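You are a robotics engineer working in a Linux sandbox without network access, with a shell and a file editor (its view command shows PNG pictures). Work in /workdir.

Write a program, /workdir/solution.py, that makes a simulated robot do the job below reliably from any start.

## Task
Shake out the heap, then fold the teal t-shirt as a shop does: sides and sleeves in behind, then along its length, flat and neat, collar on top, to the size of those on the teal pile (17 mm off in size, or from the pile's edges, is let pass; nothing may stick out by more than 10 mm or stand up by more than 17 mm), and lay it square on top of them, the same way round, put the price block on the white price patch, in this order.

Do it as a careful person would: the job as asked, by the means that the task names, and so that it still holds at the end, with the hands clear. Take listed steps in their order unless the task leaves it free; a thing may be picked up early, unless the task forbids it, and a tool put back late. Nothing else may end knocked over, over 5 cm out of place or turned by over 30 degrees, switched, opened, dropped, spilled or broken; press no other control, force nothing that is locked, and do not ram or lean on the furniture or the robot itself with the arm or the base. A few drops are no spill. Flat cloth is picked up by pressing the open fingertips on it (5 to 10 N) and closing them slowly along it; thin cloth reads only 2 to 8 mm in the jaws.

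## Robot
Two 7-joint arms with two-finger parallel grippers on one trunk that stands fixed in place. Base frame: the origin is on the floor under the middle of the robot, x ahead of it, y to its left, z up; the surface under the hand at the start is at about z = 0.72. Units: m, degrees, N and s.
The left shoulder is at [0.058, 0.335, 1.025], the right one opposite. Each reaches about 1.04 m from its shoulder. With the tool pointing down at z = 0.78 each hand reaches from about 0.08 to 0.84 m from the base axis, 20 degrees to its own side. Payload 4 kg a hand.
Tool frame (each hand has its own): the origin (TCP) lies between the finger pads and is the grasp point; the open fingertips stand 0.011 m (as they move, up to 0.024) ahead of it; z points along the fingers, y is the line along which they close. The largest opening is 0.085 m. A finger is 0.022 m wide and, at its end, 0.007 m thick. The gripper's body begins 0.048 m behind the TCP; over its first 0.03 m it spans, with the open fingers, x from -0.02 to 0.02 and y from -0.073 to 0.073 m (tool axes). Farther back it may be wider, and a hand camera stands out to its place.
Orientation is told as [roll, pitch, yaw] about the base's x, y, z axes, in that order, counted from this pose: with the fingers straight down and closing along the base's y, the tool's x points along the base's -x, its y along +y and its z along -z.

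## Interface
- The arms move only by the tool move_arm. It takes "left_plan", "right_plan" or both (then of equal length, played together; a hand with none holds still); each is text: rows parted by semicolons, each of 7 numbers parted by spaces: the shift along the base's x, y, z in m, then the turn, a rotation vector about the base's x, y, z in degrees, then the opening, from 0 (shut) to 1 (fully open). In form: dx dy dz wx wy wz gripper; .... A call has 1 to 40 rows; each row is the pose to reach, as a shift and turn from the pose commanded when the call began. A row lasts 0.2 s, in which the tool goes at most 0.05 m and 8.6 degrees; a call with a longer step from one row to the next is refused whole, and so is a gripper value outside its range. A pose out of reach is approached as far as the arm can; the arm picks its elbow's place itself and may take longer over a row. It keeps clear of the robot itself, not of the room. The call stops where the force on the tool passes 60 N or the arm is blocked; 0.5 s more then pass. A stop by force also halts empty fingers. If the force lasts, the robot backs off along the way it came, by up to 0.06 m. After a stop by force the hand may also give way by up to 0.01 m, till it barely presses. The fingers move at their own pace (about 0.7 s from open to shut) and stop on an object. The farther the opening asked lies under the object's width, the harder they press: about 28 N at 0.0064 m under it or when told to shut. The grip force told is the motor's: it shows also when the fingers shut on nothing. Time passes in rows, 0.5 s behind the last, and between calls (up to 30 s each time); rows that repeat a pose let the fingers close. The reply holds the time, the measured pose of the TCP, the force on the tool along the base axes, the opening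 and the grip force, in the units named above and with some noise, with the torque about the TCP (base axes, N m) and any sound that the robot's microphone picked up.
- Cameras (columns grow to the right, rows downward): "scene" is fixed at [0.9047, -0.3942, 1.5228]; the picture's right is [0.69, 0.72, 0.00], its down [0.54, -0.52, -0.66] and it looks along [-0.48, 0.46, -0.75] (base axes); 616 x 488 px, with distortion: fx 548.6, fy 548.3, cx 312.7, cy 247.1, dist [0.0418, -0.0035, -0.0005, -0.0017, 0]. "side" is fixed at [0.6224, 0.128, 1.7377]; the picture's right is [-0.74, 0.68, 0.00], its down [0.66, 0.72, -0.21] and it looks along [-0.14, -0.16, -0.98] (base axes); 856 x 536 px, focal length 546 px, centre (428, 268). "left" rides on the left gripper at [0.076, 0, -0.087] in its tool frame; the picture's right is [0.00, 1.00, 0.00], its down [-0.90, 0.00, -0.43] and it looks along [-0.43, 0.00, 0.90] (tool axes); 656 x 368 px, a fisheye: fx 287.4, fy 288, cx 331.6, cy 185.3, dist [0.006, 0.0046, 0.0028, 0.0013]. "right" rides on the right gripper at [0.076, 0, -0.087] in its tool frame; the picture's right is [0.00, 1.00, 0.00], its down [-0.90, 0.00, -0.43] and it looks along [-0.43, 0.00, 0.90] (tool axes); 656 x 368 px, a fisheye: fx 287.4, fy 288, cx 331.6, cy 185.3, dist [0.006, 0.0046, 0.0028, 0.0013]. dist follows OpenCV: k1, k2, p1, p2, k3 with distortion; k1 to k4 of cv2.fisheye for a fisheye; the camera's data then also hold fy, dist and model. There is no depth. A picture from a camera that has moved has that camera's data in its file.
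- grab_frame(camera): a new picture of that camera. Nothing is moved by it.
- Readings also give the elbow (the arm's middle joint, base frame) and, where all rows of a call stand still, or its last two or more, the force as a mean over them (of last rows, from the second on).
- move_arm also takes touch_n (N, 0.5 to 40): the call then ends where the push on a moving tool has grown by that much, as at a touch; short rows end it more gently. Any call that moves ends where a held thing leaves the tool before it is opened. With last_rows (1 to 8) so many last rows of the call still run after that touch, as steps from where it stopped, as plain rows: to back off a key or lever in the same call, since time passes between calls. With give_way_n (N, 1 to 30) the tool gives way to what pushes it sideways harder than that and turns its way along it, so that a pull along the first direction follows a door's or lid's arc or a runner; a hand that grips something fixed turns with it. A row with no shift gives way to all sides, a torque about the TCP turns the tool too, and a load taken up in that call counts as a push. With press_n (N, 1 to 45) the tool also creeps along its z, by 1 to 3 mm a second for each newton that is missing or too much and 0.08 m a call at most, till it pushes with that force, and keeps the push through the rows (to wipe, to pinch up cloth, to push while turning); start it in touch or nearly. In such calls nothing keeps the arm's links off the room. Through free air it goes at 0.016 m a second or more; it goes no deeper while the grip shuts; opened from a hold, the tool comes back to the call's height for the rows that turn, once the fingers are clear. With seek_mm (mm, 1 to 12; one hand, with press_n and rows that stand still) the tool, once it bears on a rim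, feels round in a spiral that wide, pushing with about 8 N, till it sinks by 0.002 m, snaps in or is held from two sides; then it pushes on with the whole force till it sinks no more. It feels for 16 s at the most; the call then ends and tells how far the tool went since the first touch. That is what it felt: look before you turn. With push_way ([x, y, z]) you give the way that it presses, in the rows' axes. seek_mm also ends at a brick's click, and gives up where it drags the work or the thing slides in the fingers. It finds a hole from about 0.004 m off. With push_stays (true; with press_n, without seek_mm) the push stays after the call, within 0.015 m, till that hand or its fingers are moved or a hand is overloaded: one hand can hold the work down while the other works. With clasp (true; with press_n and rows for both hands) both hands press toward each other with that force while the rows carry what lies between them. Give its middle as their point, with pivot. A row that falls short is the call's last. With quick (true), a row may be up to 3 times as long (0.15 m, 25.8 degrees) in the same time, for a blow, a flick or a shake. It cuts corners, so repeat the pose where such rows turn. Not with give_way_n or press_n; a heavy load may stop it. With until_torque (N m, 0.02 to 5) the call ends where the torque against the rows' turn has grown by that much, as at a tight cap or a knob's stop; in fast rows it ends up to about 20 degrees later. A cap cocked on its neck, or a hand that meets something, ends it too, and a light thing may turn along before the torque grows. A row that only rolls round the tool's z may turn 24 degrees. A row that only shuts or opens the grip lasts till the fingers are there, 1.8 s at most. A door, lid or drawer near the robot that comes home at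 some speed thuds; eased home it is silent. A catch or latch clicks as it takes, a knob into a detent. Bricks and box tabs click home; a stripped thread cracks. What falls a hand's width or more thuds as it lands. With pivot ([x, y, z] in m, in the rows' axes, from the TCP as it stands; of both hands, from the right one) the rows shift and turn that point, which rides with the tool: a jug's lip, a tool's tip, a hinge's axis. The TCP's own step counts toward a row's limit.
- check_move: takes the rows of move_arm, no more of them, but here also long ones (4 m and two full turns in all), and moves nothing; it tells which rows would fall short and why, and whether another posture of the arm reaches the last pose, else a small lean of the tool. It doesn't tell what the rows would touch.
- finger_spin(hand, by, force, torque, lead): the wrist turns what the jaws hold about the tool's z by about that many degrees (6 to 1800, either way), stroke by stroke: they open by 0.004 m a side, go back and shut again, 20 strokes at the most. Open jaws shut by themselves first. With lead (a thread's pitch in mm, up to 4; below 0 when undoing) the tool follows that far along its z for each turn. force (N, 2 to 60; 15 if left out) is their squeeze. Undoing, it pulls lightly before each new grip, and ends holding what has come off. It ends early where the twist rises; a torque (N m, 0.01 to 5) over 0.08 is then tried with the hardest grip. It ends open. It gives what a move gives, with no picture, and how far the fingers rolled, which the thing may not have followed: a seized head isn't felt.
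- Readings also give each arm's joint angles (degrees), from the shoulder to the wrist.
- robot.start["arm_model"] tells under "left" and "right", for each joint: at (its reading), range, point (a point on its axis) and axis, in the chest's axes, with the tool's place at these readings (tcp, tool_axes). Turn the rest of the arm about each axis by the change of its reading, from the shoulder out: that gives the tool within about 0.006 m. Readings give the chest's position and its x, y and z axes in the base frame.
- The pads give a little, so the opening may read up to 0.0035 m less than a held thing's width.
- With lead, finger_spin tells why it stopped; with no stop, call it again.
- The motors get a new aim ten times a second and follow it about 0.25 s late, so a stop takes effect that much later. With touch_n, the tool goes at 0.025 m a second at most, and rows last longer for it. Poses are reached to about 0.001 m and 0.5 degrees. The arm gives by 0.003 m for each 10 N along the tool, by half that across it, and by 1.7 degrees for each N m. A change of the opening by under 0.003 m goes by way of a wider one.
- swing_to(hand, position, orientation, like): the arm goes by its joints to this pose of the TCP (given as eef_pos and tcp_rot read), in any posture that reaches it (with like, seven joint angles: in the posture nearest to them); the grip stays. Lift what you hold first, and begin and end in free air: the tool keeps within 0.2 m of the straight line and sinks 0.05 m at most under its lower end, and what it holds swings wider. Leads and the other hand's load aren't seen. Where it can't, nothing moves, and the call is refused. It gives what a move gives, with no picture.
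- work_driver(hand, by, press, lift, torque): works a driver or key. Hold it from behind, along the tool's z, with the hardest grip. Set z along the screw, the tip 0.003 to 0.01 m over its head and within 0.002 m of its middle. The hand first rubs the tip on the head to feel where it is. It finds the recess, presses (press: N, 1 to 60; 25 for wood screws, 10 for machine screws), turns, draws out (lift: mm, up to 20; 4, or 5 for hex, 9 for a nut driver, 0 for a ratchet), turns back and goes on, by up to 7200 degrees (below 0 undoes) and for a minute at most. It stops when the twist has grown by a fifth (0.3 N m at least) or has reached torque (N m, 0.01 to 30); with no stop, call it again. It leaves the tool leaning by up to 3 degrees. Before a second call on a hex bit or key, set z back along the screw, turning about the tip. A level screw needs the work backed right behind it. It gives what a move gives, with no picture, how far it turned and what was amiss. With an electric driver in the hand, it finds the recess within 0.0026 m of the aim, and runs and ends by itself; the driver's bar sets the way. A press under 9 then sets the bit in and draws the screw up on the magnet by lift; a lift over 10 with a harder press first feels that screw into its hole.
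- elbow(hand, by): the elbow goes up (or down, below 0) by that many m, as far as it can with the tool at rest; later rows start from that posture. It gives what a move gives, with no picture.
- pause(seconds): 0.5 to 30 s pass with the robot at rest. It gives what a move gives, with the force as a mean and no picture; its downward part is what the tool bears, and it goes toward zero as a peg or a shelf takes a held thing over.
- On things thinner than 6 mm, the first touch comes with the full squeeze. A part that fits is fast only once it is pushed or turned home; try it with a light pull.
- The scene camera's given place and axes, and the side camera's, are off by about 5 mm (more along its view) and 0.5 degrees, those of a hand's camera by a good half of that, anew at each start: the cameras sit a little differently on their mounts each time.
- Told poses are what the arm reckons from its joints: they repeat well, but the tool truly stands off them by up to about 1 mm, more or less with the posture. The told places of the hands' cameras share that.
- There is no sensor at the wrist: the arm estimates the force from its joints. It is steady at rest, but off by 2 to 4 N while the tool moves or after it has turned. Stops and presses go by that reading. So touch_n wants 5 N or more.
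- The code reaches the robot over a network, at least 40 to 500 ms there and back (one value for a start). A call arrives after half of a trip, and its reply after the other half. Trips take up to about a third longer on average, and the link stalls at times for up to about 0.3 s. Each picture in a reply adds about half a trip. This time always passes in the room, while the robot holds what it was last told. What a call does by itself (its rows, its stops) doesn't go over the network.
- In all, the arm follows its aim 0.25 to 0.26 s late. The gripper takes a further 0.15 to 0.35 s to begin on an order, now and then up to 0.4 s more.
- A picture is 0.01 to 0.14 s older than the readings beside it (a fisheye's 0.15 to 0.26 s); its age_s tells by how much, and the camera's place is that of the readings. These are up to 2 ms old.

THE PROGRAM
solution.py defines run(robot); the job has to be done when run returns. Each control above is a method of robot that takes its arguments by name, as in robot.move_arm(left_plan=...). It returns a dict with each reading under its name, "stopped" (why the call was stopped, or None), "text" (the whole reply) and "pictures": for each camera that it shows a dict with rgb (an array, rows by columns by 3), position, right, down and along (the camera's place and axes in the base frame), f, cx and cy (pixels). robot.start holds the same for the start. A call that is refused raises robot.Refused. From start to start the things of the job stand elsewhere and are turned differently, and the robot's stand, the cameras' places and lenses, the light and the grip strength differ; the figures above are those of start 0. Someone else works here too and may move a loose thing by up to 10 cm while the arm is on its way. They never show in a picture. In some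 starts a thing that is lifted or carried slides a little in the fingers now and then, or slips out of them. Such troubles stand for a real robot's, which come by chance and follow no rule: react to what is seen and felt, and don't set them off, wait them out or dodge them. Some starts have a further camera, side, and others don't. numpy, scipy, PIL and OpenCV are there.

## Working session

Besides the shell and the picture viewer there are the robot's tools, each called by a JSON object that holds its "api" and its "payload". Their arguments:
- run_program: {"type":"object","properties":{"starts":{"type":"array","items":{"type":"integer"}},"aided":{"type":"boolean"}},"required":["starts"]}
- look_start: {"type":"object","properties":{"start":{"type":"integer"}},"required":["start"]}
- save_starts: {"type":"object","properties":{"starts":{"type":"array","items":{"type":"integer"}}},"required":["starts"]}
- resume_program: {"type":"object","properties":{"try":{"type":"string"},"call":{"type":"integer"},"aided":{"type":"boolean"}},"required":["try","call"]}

Start 0 reads:
t: 0.0
left_eef_pos: [0.463, 0.284, 1.0693]
left_tcp_rot: [0.0, 0.1, 0.0]
left_force: [0.0, 0.0, 0.0]
left_moment: [0.0, 0.0, 0.0]
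left_width: 0.0853
left_gripper_force: 0.0
left_joint angles: [-23.8, 17.5, -41.2, 85.9, 11.5, 80.9, 162.1]
left_elbow: [0.1699, 0.3859, 1.4271]
right_eef_pos: [0.5132, -0.1779, 1.0138]
right_tcp_rot: [0.0, 0.0, -0.1]
right_force: [0.0, 0.0, 0.0]
right_moment: [0.0, 0.0, 0.0]
right_width: 0.0853
right_gripper_force: 0.0
right_joint angles: [-8.5, 31.4, -45.4, 79.7, 22.3, 78.0, 142.7]
right_elbow: [0.272, -0.369, 1.386]
chest position: [0.0001, 0.0001, 1.025]
chest axes: [[1.0, -0.0004, 0.0], [0.0004, 1.0, 0.0], [0.0, 0.0, 1.0]]
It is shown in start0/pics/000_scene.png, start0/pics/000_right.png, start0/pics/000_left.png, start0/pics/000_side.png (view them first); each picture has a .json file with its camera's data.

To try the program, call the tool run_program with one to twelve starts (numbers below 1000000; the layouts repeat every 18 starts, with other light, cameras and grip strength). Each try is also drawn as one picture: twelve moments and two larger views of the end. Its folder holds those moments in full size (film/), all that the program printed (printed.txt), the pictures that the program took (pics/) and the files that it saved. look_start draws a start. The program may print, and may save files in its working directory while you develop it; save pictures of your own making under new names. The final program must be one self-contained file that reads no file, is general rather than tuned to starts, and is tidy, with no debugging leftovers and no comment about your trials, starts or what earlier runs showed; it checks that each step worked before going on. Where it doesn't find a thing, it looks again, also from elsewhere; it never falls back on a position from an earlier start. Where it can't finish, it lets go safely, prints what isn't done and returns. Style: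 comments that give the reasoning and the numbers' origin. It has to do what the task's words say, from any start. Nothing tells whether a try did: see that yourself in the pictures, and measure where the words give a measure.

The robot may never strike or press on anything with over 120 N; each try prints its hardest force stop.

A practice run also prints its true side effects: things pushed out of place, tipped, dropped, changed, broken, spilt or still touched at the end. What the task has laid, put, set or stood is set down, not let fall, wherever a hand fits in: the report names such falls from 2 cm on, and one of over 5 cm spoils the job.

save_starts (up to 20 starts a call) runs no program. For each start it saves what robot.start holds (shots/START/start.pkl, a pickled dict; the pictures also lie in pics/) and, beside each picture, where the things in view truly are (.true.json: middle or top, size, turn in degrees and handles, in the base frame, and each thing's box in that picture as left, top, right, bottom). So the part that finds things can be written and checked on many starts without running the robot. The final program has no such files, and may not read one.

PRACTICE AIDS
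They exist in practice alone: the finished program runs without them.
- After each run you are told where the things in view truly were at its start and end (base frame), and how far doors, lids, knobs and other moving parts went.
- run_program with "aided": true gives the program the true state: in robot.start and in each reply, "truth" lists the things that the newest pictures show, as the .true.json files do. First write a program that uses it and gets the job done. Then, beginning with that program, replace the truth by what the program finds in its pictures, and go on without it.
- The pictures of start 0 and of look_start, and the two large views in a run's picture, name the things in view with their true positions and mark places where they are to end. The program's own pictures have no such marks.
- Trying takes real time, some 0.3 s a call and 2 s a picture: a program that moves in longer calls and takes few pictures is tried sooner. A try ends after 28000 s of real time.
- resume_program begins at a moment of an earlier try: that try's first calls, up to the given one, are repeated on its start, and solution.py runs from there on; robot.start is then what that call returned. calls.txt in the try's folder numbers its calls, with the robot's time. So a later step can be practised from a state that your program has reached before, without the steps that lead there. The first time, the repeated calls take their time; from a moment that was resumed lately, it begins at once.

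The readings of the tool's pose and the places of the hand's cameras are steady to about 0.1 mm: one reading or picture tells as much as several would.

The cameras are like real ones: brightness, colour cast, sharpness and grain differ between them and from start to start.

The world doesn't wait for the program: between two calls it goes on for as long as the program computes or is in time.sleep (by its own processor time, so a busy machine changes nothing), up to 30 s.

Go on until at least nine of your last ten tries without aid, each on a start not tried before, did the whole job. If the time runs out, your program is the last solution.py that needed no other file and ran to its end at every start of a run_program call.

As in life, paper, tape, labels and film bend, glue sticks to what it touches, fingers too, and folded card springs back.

```bash
cd /workdir; ls -laR . | head -60; nproc; free -g; python3 -V
```

```text
.:
total 16
drwxr-xr-x  4 agent agent 4096 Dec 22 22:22 .
drwxr-xr-x 22 root  root  4096 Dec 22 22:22 ..
drwxr-xr-x  2 agent agent 4096 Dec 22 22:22 pics
drwxr-xr-x  3 agent agent 4096 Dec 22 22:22 start0

./pics:
total 8
drwxr-xr-x 2 agent agent 4096 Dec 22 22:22 .
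drwxr-xr-x 4 agent agent 4096 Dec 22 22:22 ..

./start0:
total 12
drwxr-xr-x 3 agent agent 4096 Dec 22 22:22 .
drwxr-xr-x 4 agent agent 4096 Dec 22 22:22 ..
drwxr-xr-x 2 agent agent 4096 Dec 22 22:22 pics

./start0/pics:
total 1692
drwxr-xr-x 2 agent agent   4096 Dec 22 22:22 .
drwxr-xr-x 3 agent agent   4096 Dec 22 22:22 ..
-rw-r--r-- 1 agent agent    269 Jan  1  1970 000_left.json
-rw-r--r-- 1 agent agent 283409 Jan  1  1970 000_left.png
-rw-r--r-- 1 agent agent    269 Jan  1  1970 000_right.json
-rw-r--r-- 1 agent agent 351816 Jan  1  1970 000_right.png
-rw-r--r-- 1 agent agent    275 Jan  1  1970 000_scene.json
-rw-r--r-- 1 agent agent 372158 Jan  1  1970 000_scene.png
-rw-r--r-- 1 agent agent    197 Jan  1  1970 000_side.json
-rw-r--r-- 1 agent agent 695396 Jan  1  1970 000_side.png
2
               total        used        free      shared  buff/cache   available
Mem:               3           0           3           0           0           3
Swap:              0           0           0
Python 3.13.15
```

View /workdir/start0/pics/000_scene.png

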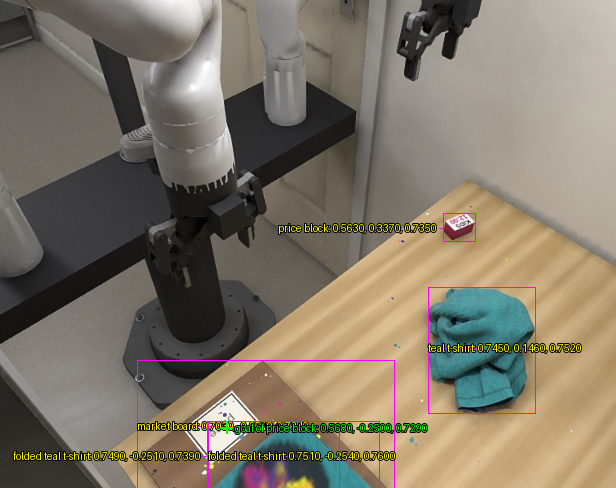

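View /workdir/start0/pics/000_side.png

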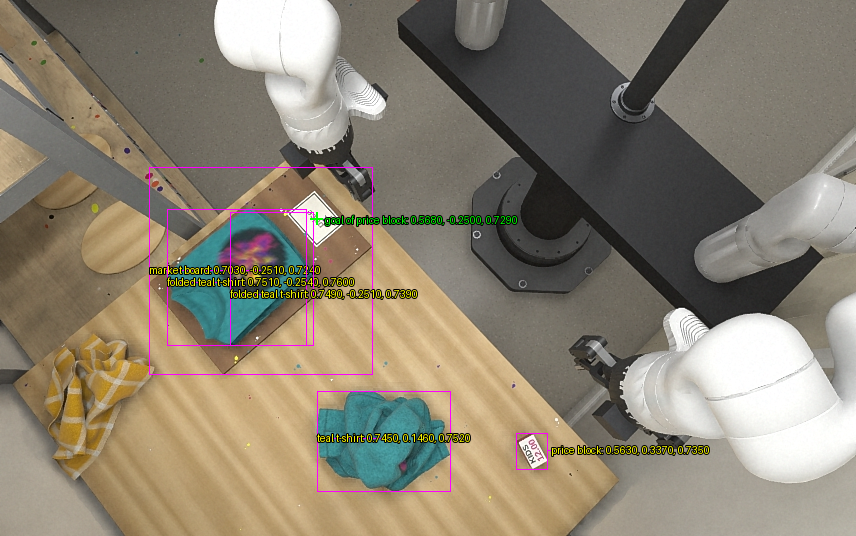

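View /workdir/start0/pics/000_left.png

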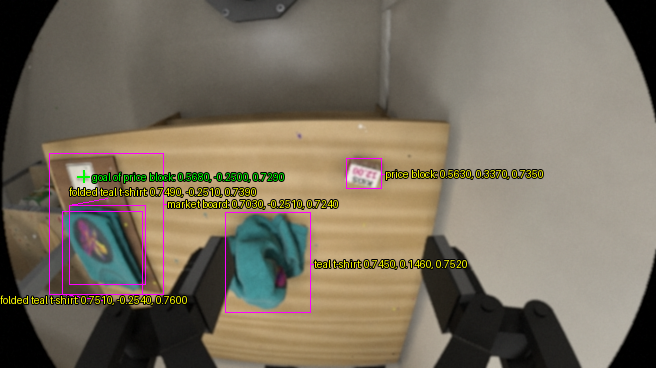

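View /workdir/start0/pics/000_right.png

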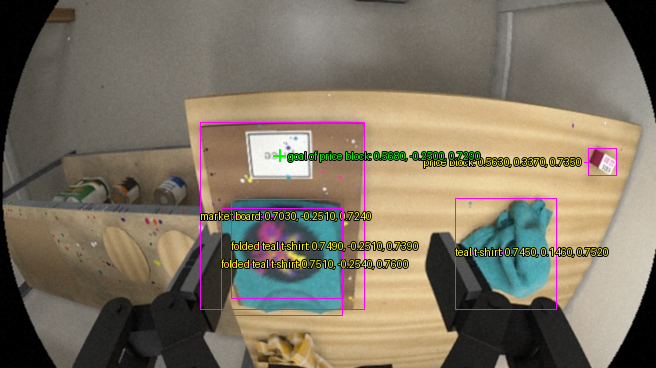

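{"api": "save_starts", "payload": {"starts": [0,1,2,3,4,5,6,7,8,9,10,11,12,13,14,15,16,17]}}

```text
shots/0: start.pkl, pics/000_scene.true.json, pics/000_right.true.json, pics/000_left.true.json, pics/000_side.true.json
shots/1: start.pkl, pics/000_scene.true.json, pics/000_right.true.json, pics/000_left.true.json, pics/000_side.true.json
shots/2: start.pkl, pics/000_scene.true.json, pics/000_right.true.json, pics/000_left.true.json, pics/000_side.true.json
shots/3: start.pkl, pics/000_scene.true.json, pics/000_right.true.json, pics/000_left.true.json, pics/000_side.true.json
shots/4: start.pkl, pics/000_scene.true.json, pics/000_right.true.json, pics/000_left.true.json, pics/000_side.true.json
shots/5: start.pkl, pics/000_scene.true.json, pics/000_right.true.json, pics/000_left.true.json, pics/000_side.true.json
shots/6: start.pkl, pics/000_scene.true.json, pics/000_right.true.json, pics/000_left.true.json, pics/000_side.true.json
shots/7: start.pkl, pics/000_scene.true.json, pics/000_right.true.json, pics/000_left.true.json, pics/000_side.true.json
shots/8: start.pkl, pics/000_scene.true.json, pics/000_right.true.json, pics/000_left.true.json, pics/000_side.true.json
shots/9: start.pkl, pics/000_scene.true.json, pics/000_right.true.json, pics/000_left.true.json, pics/000_side.true.json
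shots/10: start.pkl, pics/000_scene.true.json, pics/000_right.true.json, pics/000_left.true.json, pics/000_side.true.json
shots/11: start.pkl, pics/000_scene.true.json, pics/000_right.true.json, pics/000_left.true.json, pics/000_side.true.json
shots/12: start.pkl, pics/000_scene.true.json, pics/000_right.true.json, pics/000_left.true.json, pics/000_side.true.json
shots/13: start.pkl, pics/000_scene.true.json, pics/000_right.true.json, pics/000_left.true.json, pics/000_side.true.json
shots/14: start.pkl, pics/000_scene.true.json, pics/000_right.true.json, pics/000_left.true.json, pics/000_side.true.json
shots/15: start.pkl, pics/000_scene.true.json, pics/000_right.true.json, pics/000_left.true.json, pics/000_side.true.json
shots/16: start.pkl, pics/000_scene.true.json, pics/000_right.true.json, pics/000_left.true.json, pics/000_side.true.json
shots/17: start.pkl, pics/000_scene.true.json, pics/000_right.true.json, pics/000_left.true.json, pics/000_side.true.json
```

```bash
cd /workdir; cat start0/pics/*.json; pip list 2>/dev/null
```

```text
{"position": [0.3857, 0.284, 1.1565], "right": [0.0004, 1.0, -0.0019], "down": [0.9036, 0.0004, 0.4284], "along": [0.4284, -0.0019, -0.9036], "f": 287.4, "cx": 331.6, "cy": 185.3, "fy": 288.0, "dist": [0.006, 0.0046, 0.0028, 0.0013], "model": "fisheye", "age_s": 0.175}{"position": [0.4369, -0.1777, 1.1003], "right": [0.001, 1.0, -0.0008], "down": [0.903, -0.0006, 0.4298], "along": [0.4298, -0.0011, -0.903], "f": 287.4, "cx": 331.6, "cy": 185.3, "fy": 288.0, "dist": [0.006, 0.0046, 0.0028, 0.0013], "model": "fisheye", "age_s": 0.233}{"position": [0.9047, -0.3942, 1.5228], "right": [0.6895, 0.7243, 0.0], "down": [0.5423, -0.5163, -0.6628], "along": [-0.48, 0.457, -0.7488], "f": 548.6, "cx": 312.7, "cy": 247.1, "fy": 548.3, "dist": [0.0418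, -0.0035, -0.0005, -0.0017, 0], "model": "radial", "age_s": 0.128}{"position": [0.6224, 0.128, 1.7377], "right": [-0.7358, 0.6772, 0.0], "down": [0.6619, 0.7191, -0.2114], "along": [-0.1431, -0.1555, -0.9774], "f": 546.1, "cx": 428.0, "cy": 268.0, "age_s": 0.109}
```

```bash
cd /workdir; cat shots/0/pics/000_side.true.json; echo; ls shots/0/pics; python3 -c "
import pickle
d=pickle.load(open('shots/0/start.pkl','rb'))
for k,v in d.items():
    if k!='pictures': print(k,':',v)
    else:
        for c,p in v.items(): print(c,{a:(b if a!='rgb' else b.shape) for a,b in p.items()})
import cv2,scipy,numpy; print(cv2.__version__,scipy.__version__,numpy.__version__)
"; python3 -c "import mujoco"; python3 -c "import torch"; python3 -c "import matplotlib"; which gcc g++ cc
```

```text
{"time_s": 0.0, "things": [{"name": "teal t-shirt", "centre": [0.745, 0.146, 0.752], "corners": [[0.793, 0.028, 0.728], [0.843, 0.102, 0.722], [0.675, 0.245, 0.724], [0.644, 0.197, 0.723]], "top_z": 0.831, "own_corners": [[0.666, 0.141, 0.721], [0.738, 0.151, 0.721], [0.794, 0.048, 0.721], [0.69, 0.223, 0.721]], "lies_open": 0.2, "neck": [0.829, 0.124, 0.725], "box": [317, 391, 450, 491]}, {"name": "price block", "centre": [0.563, 0.337, 0.735], "size": [0.05, 0.03, 0.03], "yaw": -105.0, "tilt": 0, "foot_top_z": [0.72, 0.75], "box": [516, 433, 547, 469]}, {"name": "white price patch", "top": [0.568, -0.25, 0.729], "size": [0.09, 0.07], "yaw": -90.0}, {"name": "market board", "centre": [0.703, -0.251, 0.724], "size": [0.23, 0.36, 0.009], "yaw": -90.0, "tilt": 0, "foot_top_z": [0.72, 0.729], "box": [149, 167, 372, 374]}, {"name": "folded teal t-shirt", "centre": [0.751, -0.254, 0.76], "size": [0.189, 0.229, 0.021], "yaw": -89.0, "tilt": 0, "foot_top_z": [0.75, 0.771], "box": [167, 209, 306, 345]}, {"name":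 "folded teal t-shirt", "centre": [0.749, -0.251, 0.739], "size": [0.189, 0.229, 0.021], "yaw": -92.0, "tilt": 0, "foot_top_z": [0.727, 0.751], "box": [230, 212, 313, 345]}]}
000_left.json
000_left.png
000_left.true.json
000_right.json
000_right.png
000_right.true.json
000_scene.json
000_scene.png
000_scene.true.json
000_side.json
000_side.png
000_side.true.json
stopped : None
text : t: 0.0
left_eef_pos: [0.463, 0.284, 1.0693]
left_tcp_rot: [0.0, 0.1, 0.0]
left_force: [0.0, 0.0, 0.0]
left_moment: [0.0, 0.0, 0.0]
left_width: 0.0853
left_gripper_force: 0.0
left_joint angles: [-23.8, 17.5, -41.2, 85.9, 11.5, 80.9, 162.1]
left_elbow: [0.1699, 0.3859, 1.4271]
right_eef_pos: [0.5132, -0.1779, 1.0138]
right_tcp_rot: [0.0, 0.0, -0.1]
right_force: [0.0, 0.0, 0.0]
right_moment: [0.0, 0.0, 0.0]
right_width: 0.0853
right_gripper_force: 0.0
right_joint angles: [-8.5, 31.4, -45.4, 79.7, 22.3, 78.0, 142.7]
right_elbow: [0.272, -0.369, 1.386]
chest position: [0.0001, 0.0001, 1.025]
chest axes: [[1.0, -0.0004, 0.0], [0.0004, 1.0, 0.0], [0.0, 0.0, 1.0]]
t : 0.0
left_eef_pos : [0.463, 0.284, 1.0693]
left_tcp_rot : [0.0, 0.1, 0.0]
left_force : [0.0, 0.0, 0.0]
left_moment : [0.0, 0.0, 0.0]
left_width : 0.0853
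left_gripper_force : 0.0
left_joint angles : [-23.8, 17.5, -41.2, 85.9, 11.5, 80.9, 162.1]
left_elbow : [0.1699, 0.3859, 1.4271]
right_eef_pos : [0.5132, -0.1779, 1.0138]
right_tcp_rot : [0.0, 0.0, -0.1]
right_force : [0.0, 0.0, 0.0]
right_moment : [0.0, 0.0, 0.0]
right_width : 0.0853
right_gripper_force : 0.0
right_joint angles : [-8.5, 31.4, -45.4, 79.7, 22.3, 78.0, 142.7]
right_elbow : [0.272, -0.369, 1.386]
chest position : [0.0001, 0.0001, 1.025]
chest axes : [[1.0, -0.0004, 0.0], [0.0004, 1.0, 0.0], [0.0, 0.0, 1.0]]
scene {'position': array([ 0.9047, -0.3942,  1.5228]), 'right': array([0.6895, 0.7243, 0.    ]), 'down': array([ 0.5423, -0.5163, -0.6628]), 'along': array([-0.48  ,  0.457 , -0.7488]), 'f': 548.6, 'cx': 312.7, 'cy': 247.1, 'fy': 548.3, 'dist': array([ 0.0418, -0.0035, -0.0005, -0.0017,  0.    ]), 'model': 'radial', 'age_s': 0.128, 'rgb': (488, 616, 3)}
right {'position': array([ 0.4369, -0.1777,  1.1003]), 'right': array([ 1.e-03,  1.e+00, -8.e-04]), 'down': array([ 9.030e-01, -6.000e-04,  4.298e-01]), 'along': array([ 0.4298, -0.0011, -0.903 ]), 'f': 287.4, 'cx': 331.6, 'cy': 185.3, 'fy': 288.0, 'dist': array([0.006 , 0.0046, 0.0028, 0.0013]), 'model': 'fisheye', 'age_s': 0.233, 'rgb': (368, 656, 3)}
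left {'position': array([0.3857, 0.284 , 1.1565]), 'right': array([ 4.0e-04,  1.0e+00, -1.9e-03]), 'down': array([9.036e-01, 4.000e-04, 4.284e-01]), 'along': array([ 0.4284, -0.0019, -0.9036]), 'f': 287.4, 'cx': 331.6, 'cy': 185.3, 'fy': 288.0, 'dist': array([0.006 , 0.0046, 0.0028, 0.0013]), 'model': 'fisheye', 'age_s': 0.175, 'rgb': (368, 656, 3)}
side {'position': array([0.6224, 0.128 , 1.7377]), 'right': array([-0.7358,  0.6772,  0.    ]), 'down': array([ 0.6619,  0.7191, -0.2114]), 'along': array([-0.1431, -0.1555, -0.9774]), 'f': 546.1, 'cx': 428.0, 'cy': 268.0, 'age_s': 0.109, 'rgb': (536, 856, 3)}
arm_model : {'left': {'at': [-23.83, 17.54, -41.2, 85.93, 11.54, 80.92, 162.13], 'range': [[-175.0, 175.0], [-126.0, 126.0], [-175.0, 175.0], [2.0, 145.0], [-175.0, 175.0], [-117.0, 117.0], [-175.0, 175.0]], 'point': [[0.06, 0.33, -0.1284], [0.0578, 0.3349, 0.0], [0.1133, 0.3664, 0.2006], [0.1695, 0.386, 0.4025], [0.3637, 0.3168, 0.3707], [0.4631, 0.2845, 0.3539], [0.4629, 0.2842, 0.1865]], 'axis': [[0.0, 0.0, -1.0], [-0.404, 0.9148, 0.0], [0.2757, 0.1218, 0.9535], [0.2706, 0.942, -0.1985], [0.9396, -0.3033, -0.1585], [0.307, 0.9517, -0.001], [-0.001, -0.0007, -1.0]], 'slides': [False, False, False, False, False, False, False], 'tcp': [0.4628, 0.2841, 0.0444], 'tool_axes': [[-1.0, 0.0002, 0.001], [0.0002, 1.0, -0.0007], [-0.001, -0.0007, -1.0]]}, 'right': {'at': [-8.51, 31.39, -45.39, 79.74, 22.28, 77.98, 142.74], 'range': [[-175.0, 175.0], [-126.0, 126.0], [-175.0, 175.0], [2.0, 145.0], [-175.0, 175.0], [-117.0, 117.0], [-175.0, 175.0]], 'point': [[0.06, -0.33, -0.1284], [0.0592, -0.3353, 0.0], [0.1666, -0.3578, 0.1796], [0.2718, -0.3691, 0.3616], [0.431, -0.2407, 0.3206], [0.5134, -0.1779, 0.2986], [0.5133, -0.1777, 0.1311]], 'axis': [[0.0, 0.0, 1.0], [0.148, 0.989, 0.0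], [-0.5151, 0.0771, -0.8537], [-0.4971, 0.7845, 0.3707], [-0.7789, -0.5917, 0.2079], [-0.605, 0.7963, -0.0001], [-0.0003, -0.0001, 1.0]], 'slides': [False, False, False, False, False, False, False], 'tcp': [0.5134, -0.1777, -0.0109], 'tool_axes': [[-1.0, 0.0006, -0.0003], [0.0006, 1.0, 0.0001], [0.0003, 0.0001, -1.0]]}}
4.12.0 1.16.1 2.3.5Traceback (most recent call last):
  File "<string>", line 1, in <module>
    import torch
ModuleNotFoundError: No module named 'torch'
Traceback (most recent call last):
  File "<string>", line 1, in <module>
    import matplotlib
ModuleNotFoundError: No module named 'matplotlib'
which: no gcc in (/usr/local/sbin:/usr/local/bin:/usr/sbin:/usr/bin:/sbin:/bin)
which: no g++ in (/usr/local/sbin:/usr/local/bin:/usr/sbin:/usr/bin:/sbin:/bin)
which: no cc in (/usr/local/sbin:/usr/local/bin:/usr/sbin:/usr/bin:/sbin:/bin)
```

```bash
cd /workdir; python3 -c "
import pickle,json,numpy as np,cv2
ims=[]
for s in range(18):
    d=pickle.load(open(f'shots/{s}/start.pkl','rb'))
    print('---',s,list(d['pictures']), d['left_eef_pos'],d['right_eef_pos'],d['chest position'])
    seen={}
    for c in d['pictures']:
        t=json.load(open(f'shots/{s}/pics/000_{c}.true.json'))
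        L=t if isinstance(t,list) else t.get('things',t)
        for o in L:
            o=dict(o); o.pop('box',None)
            seen[json.dumps(o)]=1
    for k in seen: print('  ',k)
    im=d['pictures']['side']['rgb'].copy()
    im=cv2.resize(im,(642,402)); cv2.putText(im,str(s),(10,30),0,1,(255,0,0),2)
    ims.append(im)
for k in range(2):
    M=np.vstack([np.hstack(ims[k*9+i*3:k*9+i*3+3]) for i in range(3)])
    cv2.imwrite(f'pics/side{k}.png',M[...,::-1])
"
```

```text
--- 0 ['scene', 'right', 'left', 'side'] [0.463, 0.284, 1.0693] [0.5132, -0.1779, 1.0138] [0.0001, 0.0001, 1.025]
   {"name": "teal t-shirt", "centre": [0.745, 0.146, 0.752], "corners": [[0.793, 0.028, 0.728], [0.843, 0.102, 0.722], [0.675, 0.245, 0.724], [0.644, 0.197, 0.723]], "top_z": 0.831, "own_corners": [[0.666, 0.141, 0.721], [0.738, 0.151, 0.721], [0.794, 0.048, 0.721], [0.69, 0.223, 0.721]], "lies_open": 0.2, "neck": [0.829, 0.124, 0.725]}
   {"name": "price block", "centre": [0.563, 0.337, 0.735], "size": [0.05, 0.03, 0.03], "yaw": -105.0, "tilt": 0, "foot_top_z": [0.72, 0.75]}
   {"name": "white price patch", "top": [0.568, -0.25, 0.729], "size": [0.09, 0.07], "yaw": -90.0}
   {"name": "market board", "centre": [0.703, -0.251, 0.724], "size": [0.23, 0.36, 0.009], "yaw": -90.0, "tilt": 0, "foot_top_z": [0.72, 0.729]}
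   {"name": "folded teal t-shirt", "centre": [0.751, -0.254, 0.76], "size": [0.189, 0.229, 0.021], "yaw": -89.0, "tilt": 0, "foot_top_z": [0.75, 0.771]}
   {"name": "folded teal t-shirt", "centre": [0.749, -0.251, 0.739], "size": [0.189, 0.229, 0.021], "yaw": -92.0, "tilt": 0, "foot_top_z": [0.727, 0.751]}
--- 1 ['scene', 'right', 'left', 'side'] [0.5088, 0.3662, 1.0292] [0.536, -0.0892, 0.9993] [0.0, -0.0001, 1.0248]
   {"name": "teal t-shirt", "centre": [0.742, 0.123, 0.755], "corners": [[0.741, 0.03, 0.727], [0.846, 0.114, 0.727], [0.736, 0.243, 0.731], [0.636, 0.153, 0.723]], "top_z": 0.837, "own_corners": [[0.735, 0.08, 0.721], [0.715, 0.13, 0.722], [0.733, 0.239, 0.721], [0.8, 0.084, 0.721]], "lies_open": 0.18, "neck": [0.743, 0.153, 0.777]}
   {"name": "price block", "centre": [0.568, 0.35, 0.735], "size": [0.05, 0.03, 0.03], "yaw": -78.0, "tilt": 0, "foot_top_z": [0.72, 0.75]}
   {"name": "white price patch", "top": [0.571, -0.207, 0.729], "size": [0.09, 0.07], "yaw": -96.0}
   {"name": "market board", "centre": [0.706, -0.221, 0.724], "size": [0.23, 0.36, 0.009], "yaw": -96.0, "tilt": 0, "foot_top_z": [0.72, 0.729]}
   {"name": "folded teal t-shirt", "centre": [0.753, -0.229, 0.76], "size": [0.189, 0.229, 0.021], "yaw": -95.0, "tilt": 0, "foot_top_z": [0.75, 0.771]}
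   {"name": "folded teal t-shirt", "centre": [0.751, -0.231, 0.739], "size": [0.189, 0.229, 0.021], "yaw": -98.0, "tilt": 0, "foot_top_z": [0.727, 0.751]}
--- 2 ['scene', 'right', 'left', 'side'] [0.4585, 0.292, 1.0552] [0.4352, -0.1464, 1.0897] [0.0, -0.0001, 1.0249]
   {"name": "teal t-shirt", "centre": [0.742, 0.123, 0.755], "corners": [[0.741, 0.03, 0.727], [0.846, 0.114, 0.727], [0.736, 0.243, 0.731], [0.636, 0.153, 0.723]], "top_z": 0.837, "own_corners": [[0.735, 0.08, 0.721], [0.715, 0.13, 0.722], [0.733, 0.239, 0.721], [0.8, 0.084, 0.721]], "lies_open": 0.18, "neck": [0.743, 0.153, 0.777]}
   {"name": "price block", "centre": [0.573, 0.375, 0.735], "size": [0.05, 0.03, 0.03], "yaw": -108.0, "tilt": 0, "foot_top_z": [0.72, 0.75]}
   {"name": "white price patch", "top": [0.582, -0.236, 0.729], "size": [0.09, 0.07], "yaw": -85.0}
--- 3 ['scene', 'right', 'left', 'side'] [0.5065, 0.3278, 1.0506] [0.4353, -0.1513, 1.0688] [-0.0001, -0.0001, 1.0248]
   {"name": "teal t-shirt", "centre": [0.745, 0.146, 0.752], "corners": [[0.793, 0.029, 0.728], [0.843, 0.102, 0.722], [0.674, 0.246, 0.724], [0.644, 0.198, 0.723]], "top_z": 0.831, "own_corners": [[0.666, 0.142, 0.721], [0.738, 0.151, 0.721], [0.794, 0.048, 0.721], [0.69, 0.223, 0.721]], "lies_open": 0.2, "neck": [0.829, 0.124, 0.725]}
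   {"name": "price block", "centre": [0.546, 0.348, 0.735], "size": [0.05, 0.03, 0.03], "yaw": -123.0, "tilt": 0, "foot_top_z": [0.72, 0.75]}
   {"name": "white price patch", "top": [0.595, -0.251, 0.729], "size": [0.09, 0.07], "yaw": -90.0}
--- 4 ['scene', 'right', 'left', 'side'] [0.517, 0.3542, 1.0177] [0.4506, -0.0907, 1.0802] [-0.0002, -0.0, 1.0247]
   {"name": "teal t-shirt", "centre": [0.745, 0.146, 0.752], "corners": [[0.793, 0.028, 0.728], [0.843, 0.102, 0.722], [0.675, 0.245, 0.724], [0.644, 0.197, 0.723]], "top_z": 0.831, "own_corners": [[0.666, 0.141, 0.721], [0.738, 0.151, 0.721], [0.794, 0.048, 0.721], [0.69, 0.223, 0.721]], "lies_open": 0.2, "neck": [0.829, 0.124, 0.725]}
   {"name": "price block", "centre": [0.578, 0.353, 0.735], "size": [0.05, 0.03, 0.03], "yaw": -88.0, "tilt": 0, "foot_top_z": [0.72, 0.75]}
   {"name": "white price patch", "top": [0.585, -0.243, 0.729], "size": [0.09, 0.07], "yaw": -84.0}
--- 5 ['scene', 'right', 'left', 'side'] [0.4595, 0.29, 1.0502] [0.5344, -0.098, 1.0199] [0.0, -0.0001, 1.0249]
   {"name": "teal t-shirt", "centre": [0.742, 0.124, 0.755], "corners": [[0.741, 0.031, 0.727], [0.846, 0.115, 0.727], [0.736, 0.243, 0.731], [0.636, 0.153, 0.723]], "top_z": 0.837, "own_corners": [[0.735, 0.08, 0.721], [0.715, 0.13, 0.722], [0.732, 0.24, 0.721], [0.8, 0.084, 0.721]], "lies_open": 0.18, "neck": [0.743, 0.153, 0.777]}
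   {"name": "price block", "centre": [0.545, 0.363, 0.735], "size": [0.05, 0.03, 0.03], "yaw": -73.0, "tilt": 0, "foot_top_z": [0.72, 0.75]}
   {"name": "white price patch", "top": [0.568, -0.249, 0.729], "size": [0.09, 0.07], "yaw": -89.0}
   {"name": "market board", "centre": [0.703, -0.247, 0.724], "size": [0.23, 0.36, 0.009], "yaw": -89.0, "tilt": 0, "foot_top_z": [0.72, 0.729]}
   {"name": "folded teal t-shirt", "centre": [0.751, -0.249, 0.76], "size": [0.189, 0.229, 0.021], "yaw": -88.0, "tilt": 0, "foot_top_z": [0.75, 0.771]}
   {"name": "folded teal t-shirt", "centre": [0.75, -0.245, 0.739], "size": [0.189, 0.229, 0.021], "yaw": -90.0, "tilt": 0, "foot_top_z": [0.727, 0.751]}
--- 6 ['scene', 'right', 'left', 'side'] [0.4664, 0.2792, 1.0496] [0.4434, -0.1214, 1.0705] [0.0002, -0.0, 1.0246]
   {"name": "teal t-shirt", "centre": [0.742, 0.15, 0.755], "corners": [[0.748, 0.03, 0.731], [0.848, 0.121, 0.723], [0.743, 0.243, 0.727], [0.638, 0.159, 0.727]], "top_z": 0.837, "own_corners": [[0.749, 0.193, 0.721], [0.769, 0.143, 0.722], [0.752, 0.034, 0.721], [0.684, 0.189, 0.721]], "lies_open": 0.18, "neck": [0.741, 0.12, 0.777]}
   {"name": "price block", "centre": [0.571, 0.395, 0.735], "size": [0.05, 0.03, 0.03], "yaw": -76.0, "tilt": 0, "foot_top_z": [0.72, 0.75]}
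   {"name": "white price patch", "top": [0.586, -0.215, 0.729], "size": [0.09, 0.07], "yaw": -97.0}
--- 7 ['scene', 'right', 'left', 'side'] [0.4863, 0.242, 0.9924] [0.5201, -0.1574, 0.9978] [-0.0001, -0.0, 1.0249]
   {"name": "teal t-shirt", "centre": [0.742, 0.123, 0.755], "corners": [[0.741, 0.03, 0.727], [0.846, 0.114, 0.727], [0.736, 0.243, 0.731], [0.636, 0.153, 0.723]], "top_z": 0.837, "own_corners": [[0.735, 0.08, 0.721], [0.715, 0.13, 0.722], [0.733, 0.239, 0.721], [0.8, 0.084, 0.721]], "lies_open": 0.18, "neck": [0.743, 0.153, 0.777]}
   {"name": "price block", "centre": [0.576, 0.358, 0.735], "size": [0.05, 0.03, 0.03], "yaw": -62.0, "tilt": 0, "foot_top_z": [0.72, 0.75]}
   {"name": "white price patch", "top": [0.571, -0.224, 0.729], "size": [0.09, 0.07], "yaw": -95.0}
   {"name": "market board", "centre": [0.705, -0.237, 0.724], "size": [0.23, 0.36, 0.009], "yaw": -95.0, "tilt": 0, "foot_top_z": [0.72, 0.729]}
   {"name": "folded teal t-shirt", "centre": [0.752, -0.244, 0.76], "size": [0.189, 0.229, 0.021], "yaw": -94.0, "tilt": 0, "foot_top_z": [0.75, 0.771]}
   {"name": "folded teal t-shirt", "centre": [0.751, -0.245, 0.739], "size": [0.189, 0.229, 0.021], "yaw": -97.0, "tilt": 0, "foot_top_z": [0.727, 0.751]}
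--- 8 ['scene', 'right', 'left', 'side'] [0.4785, 0.2582, 1.061] [0.5157, -0.1735, 1.0212] [0.0, -0.0, 1.0248]
   {"name": "teal t-shirt", "centre": [0.742, 0.15, 0.755], "corners": [[0.748, 0.03, 0.731], [0.848, 0.121, 0.723], [0.743, 0.243, 0.727], [0.638, 0.159, 0.727]], "top_z": 0.837, "own_corners": [[0.749, 0.193, 0.721], [0.769, 0.143, 0.722], [0.752, 0.034, 0.721], [0.684, 0.189, 0.721]], "lies_open": 0.18, "neck": [0.741, 0.12, 0.777]}
   {"name": "price block", "centre": [0.535, 0.355, 0.735], "size": [0.05, 0.03, 0.03], "yaw": -96.0, "tilt": 0, "foot_top_z": [0.72, 0.75]}
   {"name": "white price patch", "top": [0.597, -0.228, 0.729], "size": [0.09, 0.07], "yaw": -94.0}
   {"name": "market board", "centre": [0.732, -0.237, 0.724], "size": [0.23, 0.36, 0.009], "yaw": -94.0, "tilt": 0, "foot_top_z": [0.72, 0.729]}
   {"name": "folded teal t-shirt", "centre": [0.78, -0.243, 0.76], "size": [0.189, 0.229, 0.021], "yaw": -92.0, "tilt": 0, "foot_top_z": [0.75, 0.771]}
   {"name": "folded teal t-shirt", "centre": [0.778, -0.242, 0.739], "size": [0.189, 0.229, 0.021], "yaw": -95.0, "tilt": 0, "foot_top_z": [0.727, 0.751]}
--- 9 ['scene', 'right', 'left', 'side'] [0.484, 0.2478, 1.0661] [0.4556, -0.0649, 1.0736] [-0.0001, -0.0001, 1.025]
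   {"name": "teal t-shirt", "centre": [0.742, 0.15, 0.755], "corners": [[0.748, 0.031, 0.731], [0.848, 0.121, 0.723], [0.743, 0.243, 0.727], [0.638, 0.159, 0.727]], "top_z": 0.837, "own_corners": [[0.749, 0.194, 0.721], [0.769, 0.144, 0.722], [0.752, 0.034, 0.721], [0.684, 0.19, 0.721]], "lies_open": 0.18, "neck": [0.741, 0.121, 0.777]}
   {"name": "price block", "centre": [0.533, 0.374, 0.735], "size": [0.05, 0.03, 0.03], "yaw": -94.0, "tilt": 0, "foot_top_z": [0.72, 0.75]}
   {"name": "white price patch", "top": [0.569, -0.227, 0.729], "size": [0.09, 0.07], "yaw": -91.0}
--- 10 ['scene', 'right', 'left', 'side'] [0.4145, 0.2005, 1.0784] [0.516, -0.1697, 1.0343] [-0.0, 0.0, 1.0248]
   {"name": "teal t-shirt", "centre": [0.742, 0.123, 0.755], "corners": [[0.741, 0.03, 0.727], [0.846, 0.114, 0.727], [0.736, 0.243, 0.731], [0.636, 0.153, 0.723]], "top_z": 0.837, "own_corners": [[0.735, 0.08, 0.721], [0.715, 0.13, 0.722], [0.733, 0.239, 0.721], [0.8, 0.084, 0.721]], "lies_open": 0.18, "neck": [0.743, 0.153, 0.777]}
   {"name": "price block", "centre": [0.579, 0.379, 0.735], "size": [0.05, 0.03, 0.03], "yaw": -62.0, "tilt": 0, "foot_top_z": [0.72, 0.75]}
   {"name": "white price patch", "top": [0.598, -0.244, 0.729], "size": [0.09, 0.07], "yaw": -85.0}
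   {"name": "market board", "centre": [0.732, -0.232, 0.724], "size": [0.23, 0.36, 0.009], "yaw": -85.0, "tilt": 0, "foot_top_z": [0.72, 0.729]}
   {"name": "folded teal t-shirt", "centre": [0.78, -0.231, 0.76], "size": [0.189, 0.229, 0.021], "yaw": -84.0, "tilt": 0, "foot_top_z": [0.75, 0.771]}
   {"name": "folded teal t-shirt", "centre": [0.78, -0.224, 0.739], "size": [0.189, 0.229, 0.021], "yaw": -86.0, "tilt": 0, "foot_top_z": [0.727, 0.751]}
--- 11 ['scene', 'right', 'left', 'side'] [0.4581, 0.2917, 1.0189] [0.4503, -0.0904, 1.0357] [0.0001, -0.0001, 1.0248]
   {"name": "teal t-shirt", "centre": [0.742, 0.15, 0.755], "corners": [[0.748, 0.03, 0.731], [0.848, 0.121, 0.723], [0.743, 0.243, 0.727], [0.638, 0.159, 0.727]], "top_z": 0.837, "own_corners": [[0.749, 0.193, 0.721], [0.769, 0.143, 0.722], [0.752, 0.034, 0.721], [0.684, 0.189, 0.721]], "lies_open": 0.18, "neck": [0.741, 0.12, 0.777]}
   {"name": "price block", "centre": [0.58, 0.37, 0.735], "size": [0.05, 0.03, 0.03], "yaw": -100.0, "tilt": 0, "foot_top_z": [0.72, 0.75]}
   {"name": "white price patch", "top": [0.59, -0.242, 0.729], "size": [0.09, 0.07], "yaw": -88.0}
   {"name": "market board", "centre": [0.725, -0.238, 0.724], "size": [0.23, 0.36, 0.009], "yaw": -88.0, "tilt": 0, "foot_top_z": [0.72, 0.729]}
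--- 12 ['scene', 'right', 'left', 'side'] [0.461, 0.2869, 1.082] [0.4384, -0.1386, 1.067] [-0.0, -0.0001, 1.0249]
   {"name": "teal t-shirt", "centre": [0.742, 0.123, 0.755], "corners": [[0.741, 0.03, 0.727], [0.846, 0.114, 0.727], [0.736, 0.243, 0.731], [0.636, 0.153, 0.723]], "top_z": 0.837, "own_corners": [[0.735, 0.08, 0.721], [0.715, 0.13, 0.722], [0.733, 0.239, 0.721], [0.8, 0.084, 0.721]], "lies_open": 0.18, "neck": [0.743, 0.153, 0.777]}
   {"name": "price block", "centre": [0.568, 0.395, 0.735], "size": [0.05, 0.03, 0.03], "yaw": -64.0, "tilt": 0, "foot_top_z": [0.72, 0.75]}
   {"name": "white price patch", "top": [0.57, -0.237, 0.729], "size": [0.09, 0.07], "yaw": -90.0}
   {"name": "market board", "centre": [0.705, -0.235, 0.724], "size": [0.23, 0.36, 0.009], "yaw": -90.0, "tilt": 0, "foot_top_z": [0.72, 0.729]}
--- 13 ['scene', 'right', 'left', 'side'] [0.4706, 0.2729, 1.0893] [0.4509, -0.0906, 1.0303] [-0.0, 0.0001, 1.0248]
   {"name": "teal t-shirt", "centre": [0.739, 0.127, 0.752], "corners": [[0.81, 0.028, 0.724], [0.84, 0.076, 0.723], [0.692, 0.245, 0.728], [0.641, 0.172, 0.722]], "top_z": 0.831, "own_corners": [[0.818, 0.132, 0.721], [0.746, 0.123, 0.721], [0.69, 0.226, 0.721], [0.794, 0.051, 0.721]], "lies_open": 0.2, "neck": [0.655, 0.15, 0.725]}
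   {"name": "price block", "centre": [0.543, 0.35, 0.735], "size": [0.05, 0.03, 0.03], "yaw": -68.0, "tilt": 0, "foot_top_z": [0.72, 0.75]}
   {"name": "white price patch", "top": [0.581, -0.253, 0.729], "size": [0.09, 0.07], "yaw": -88.0}
   {"name": "market board", "centre": [0.716, -0.249, 0.724], "size": [0.23, 0.36, 0.009], "yaw": -88.0, "tilt": 0, "foot_top_z": [0.72, 0.729]}
   {"name": "folded teal t-shirt", "centre": [0.764, -0.25, 0.76], "size": [0.189, 0.229, 0.021], "yaw": -87.0, "tilt": 0, "foot_top_z": [0.75, 0.771]}
--- 14 ['scene', 'right', 'left', 'side'] [0.4709, 0.2715, 1.0183] [0.5192, -0.1602, 1.024] [0.0001, 0.0001, 1.0247]
   {"name": "teal t-shirt", "centre": [0.742, 0.123, 0.755], "corners": [[0.741, 0.03, 0.727], [0.846, 0.114, 0.727], [0.736, 0.243, 0.731], [0.636, 0.153, 0.723]], "top_z": 0.837, "own_corners": [[0.735, 0.08, 0.721], [0.715, 0.13, 0.722], [0.733, 0.239, 0.721], [0.8, 0.084, 0.721]], "lies_open": 0.18, "neck": [0.743, 0.153, 0.777]}
   {"name": "price block", "centre": [0.532, 0.344, 0.735], "size": [0.05, 0.03, 0.03], "yaw": -81.0, "tilt": 0, "foot_top_z": [0.72, 0.75]}
   {"name": "white price patch", "top": [0.599, -0.257, 0.729], "size": [0.09, 0.07], "yaw": -89.0}
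   {"name": "market board", "centre": [0.734, -0.256, 0.724], "size": [0.23, 0.36, 0.009], "yaw": -89.0, "tilt": 0, "foot_top_z": [0.72, 0.729]}
   {"name": "folded teal t-shirt", "centre": [0.781, -0.258, 0.76], "size": [0.189, 0.229, 0.021], "yaw": -88.0, "tilt": 0, "foot_top_z": [0.75, 0.771]}
   {"name": "folded teal t-shirt", "centre": [0.78, -0.254, 0.739], "size": [0.189, 0.229, 0.021], "yaw": -91.0, "tilt": 0, "foot_top_z": [0.727, 0.751]}
--- 15 ['scene', 'right', 'left', 'side'] [0.4763, 0.261, 1.054] [0.4431, -0.123, 1.0781] [0.0, 0.0001, 1.025]
   {"name": "teal t-shirt", "centre": [0.745, 0.146, 0.752], "corners": [[0.793, 0.028, 0.728], [0.843, 0.102, 0.722], [0.675, 0.245, 0.724], [0.644, 0.197, 0.723]], "top_z": 0.831, "own_corners": [[0.666, 0.141, 0.721], [0.738, 0.151, 0.721], [0.794, 0.048, 0.721], [0.69, 0.223, 0.721]], "lies_open": 0.2, "neck": [0.829, 0.124, 0.725]}
   {"name": "price block", "centre": [0.536, 0.353, 0.735], "size": [0.05, 0.03, 0.03], "yaw": -104.0, "tilt": 0, "foot_top_z": [0.72, 0.75]}
   {"name": "white price patch", "top": [0.589, -0.234, 0.729], "size": [0.09, 0.07], "yaw": -92.0}
--- 16 ['scene', 'right', 'left', 'side'] [0.4529, 0.3008, 1.0253] [0.4521, -0.0835, 1.0631] [0.0001, -0.0, 1.0247]
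   {"name": "teal t-shirt", "centre": [0.742, 0.123, 0.755], "corners": [[0.741, 0.03, 0.727], [0.846, 0.114, 0.727], [0.736, 0.243, 0.731], [0.636, 0.153, 0.723]], "top_z": 0.837, "own_corners": [[0.735, 0.08, 0.721], [0.715, 0.13, 0.722], [0.733, 0.239, 0.721], [0.8, 0.084, 0.721]], "lies_open": 0.18, "neck": [0.743, 0.153, 0.777]}
   {"name": "price block", "centre": [0.558, 0.383, 0.735], "size": [0.05, 0.03, 0.03], "yaw": -85.0, "tilt": 0, "foot_top_z": [0.72, 0.75]}
   {"name": "white price patch", "top": [0.589, -0.218, 0.729], "size": [0.09, 0.07], "yaw": -93.0}
--- 17 ['scene', 'right', 'left', 'side'] [0.5057, 0.3707, 1.0439] [0.5275, -0.1289, 1.0254] [-0.0001, 0.0001, 1.0248]
   {"name": "teal t-shirt", "centre": [0.742, 0.15, 0.755], "corners": [[0.748, 0.03, 0.731], [0.848, 0.121, 0.723], [0.743, 0.243, 0.727], [0.638, 0.159, 0.727]], "top_z": 0.837, "own_corners": [[0.749, 0.193, 0.721], [0.769, 0.143, 0.722], [0.752, 0.034, 0.721], [0.684, 0.189, 0.721]], "lies_open": 0.18, "neck": [0.741, 0.12, 0.777]}
   {"name": "price block", "centre": [0.561, 0.35, 0.735], "size": [0.05, 0.03, 0.03], "yaw": -90.0, "tilt": 0, "foot_top_z": [0.72, 0.75]}
   {"name": "white price patch", "top": [0.57, -0.239, 0.729], "size": [0.09, 0.07], "yaw": -91.0}
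   {"name": "market board", "centre": [0.705, -0.241, 0.724], "size": [0.23, 0.36, 0.009], "yaw": -91.0, "tilt": 0, "foot_top_z": [0.72, 0.729]}
   {"name": "folded teal t-shirt", "centre": [0.753, -0.245, 0.76], "size": [0.189, 0.229, 0.021], "yaw": -90.0, "tilt": 0, "foot_top_z": [0.75, 0.771]}
   {"name": "folded teal t-shirt", "centre": [0.752, -0.242, 0.739], "size": [0.189, 0.229, 0.021], "yaw": -92.0, "tilt": 0, "foot_top_z": [0.727, 0.751]}
```

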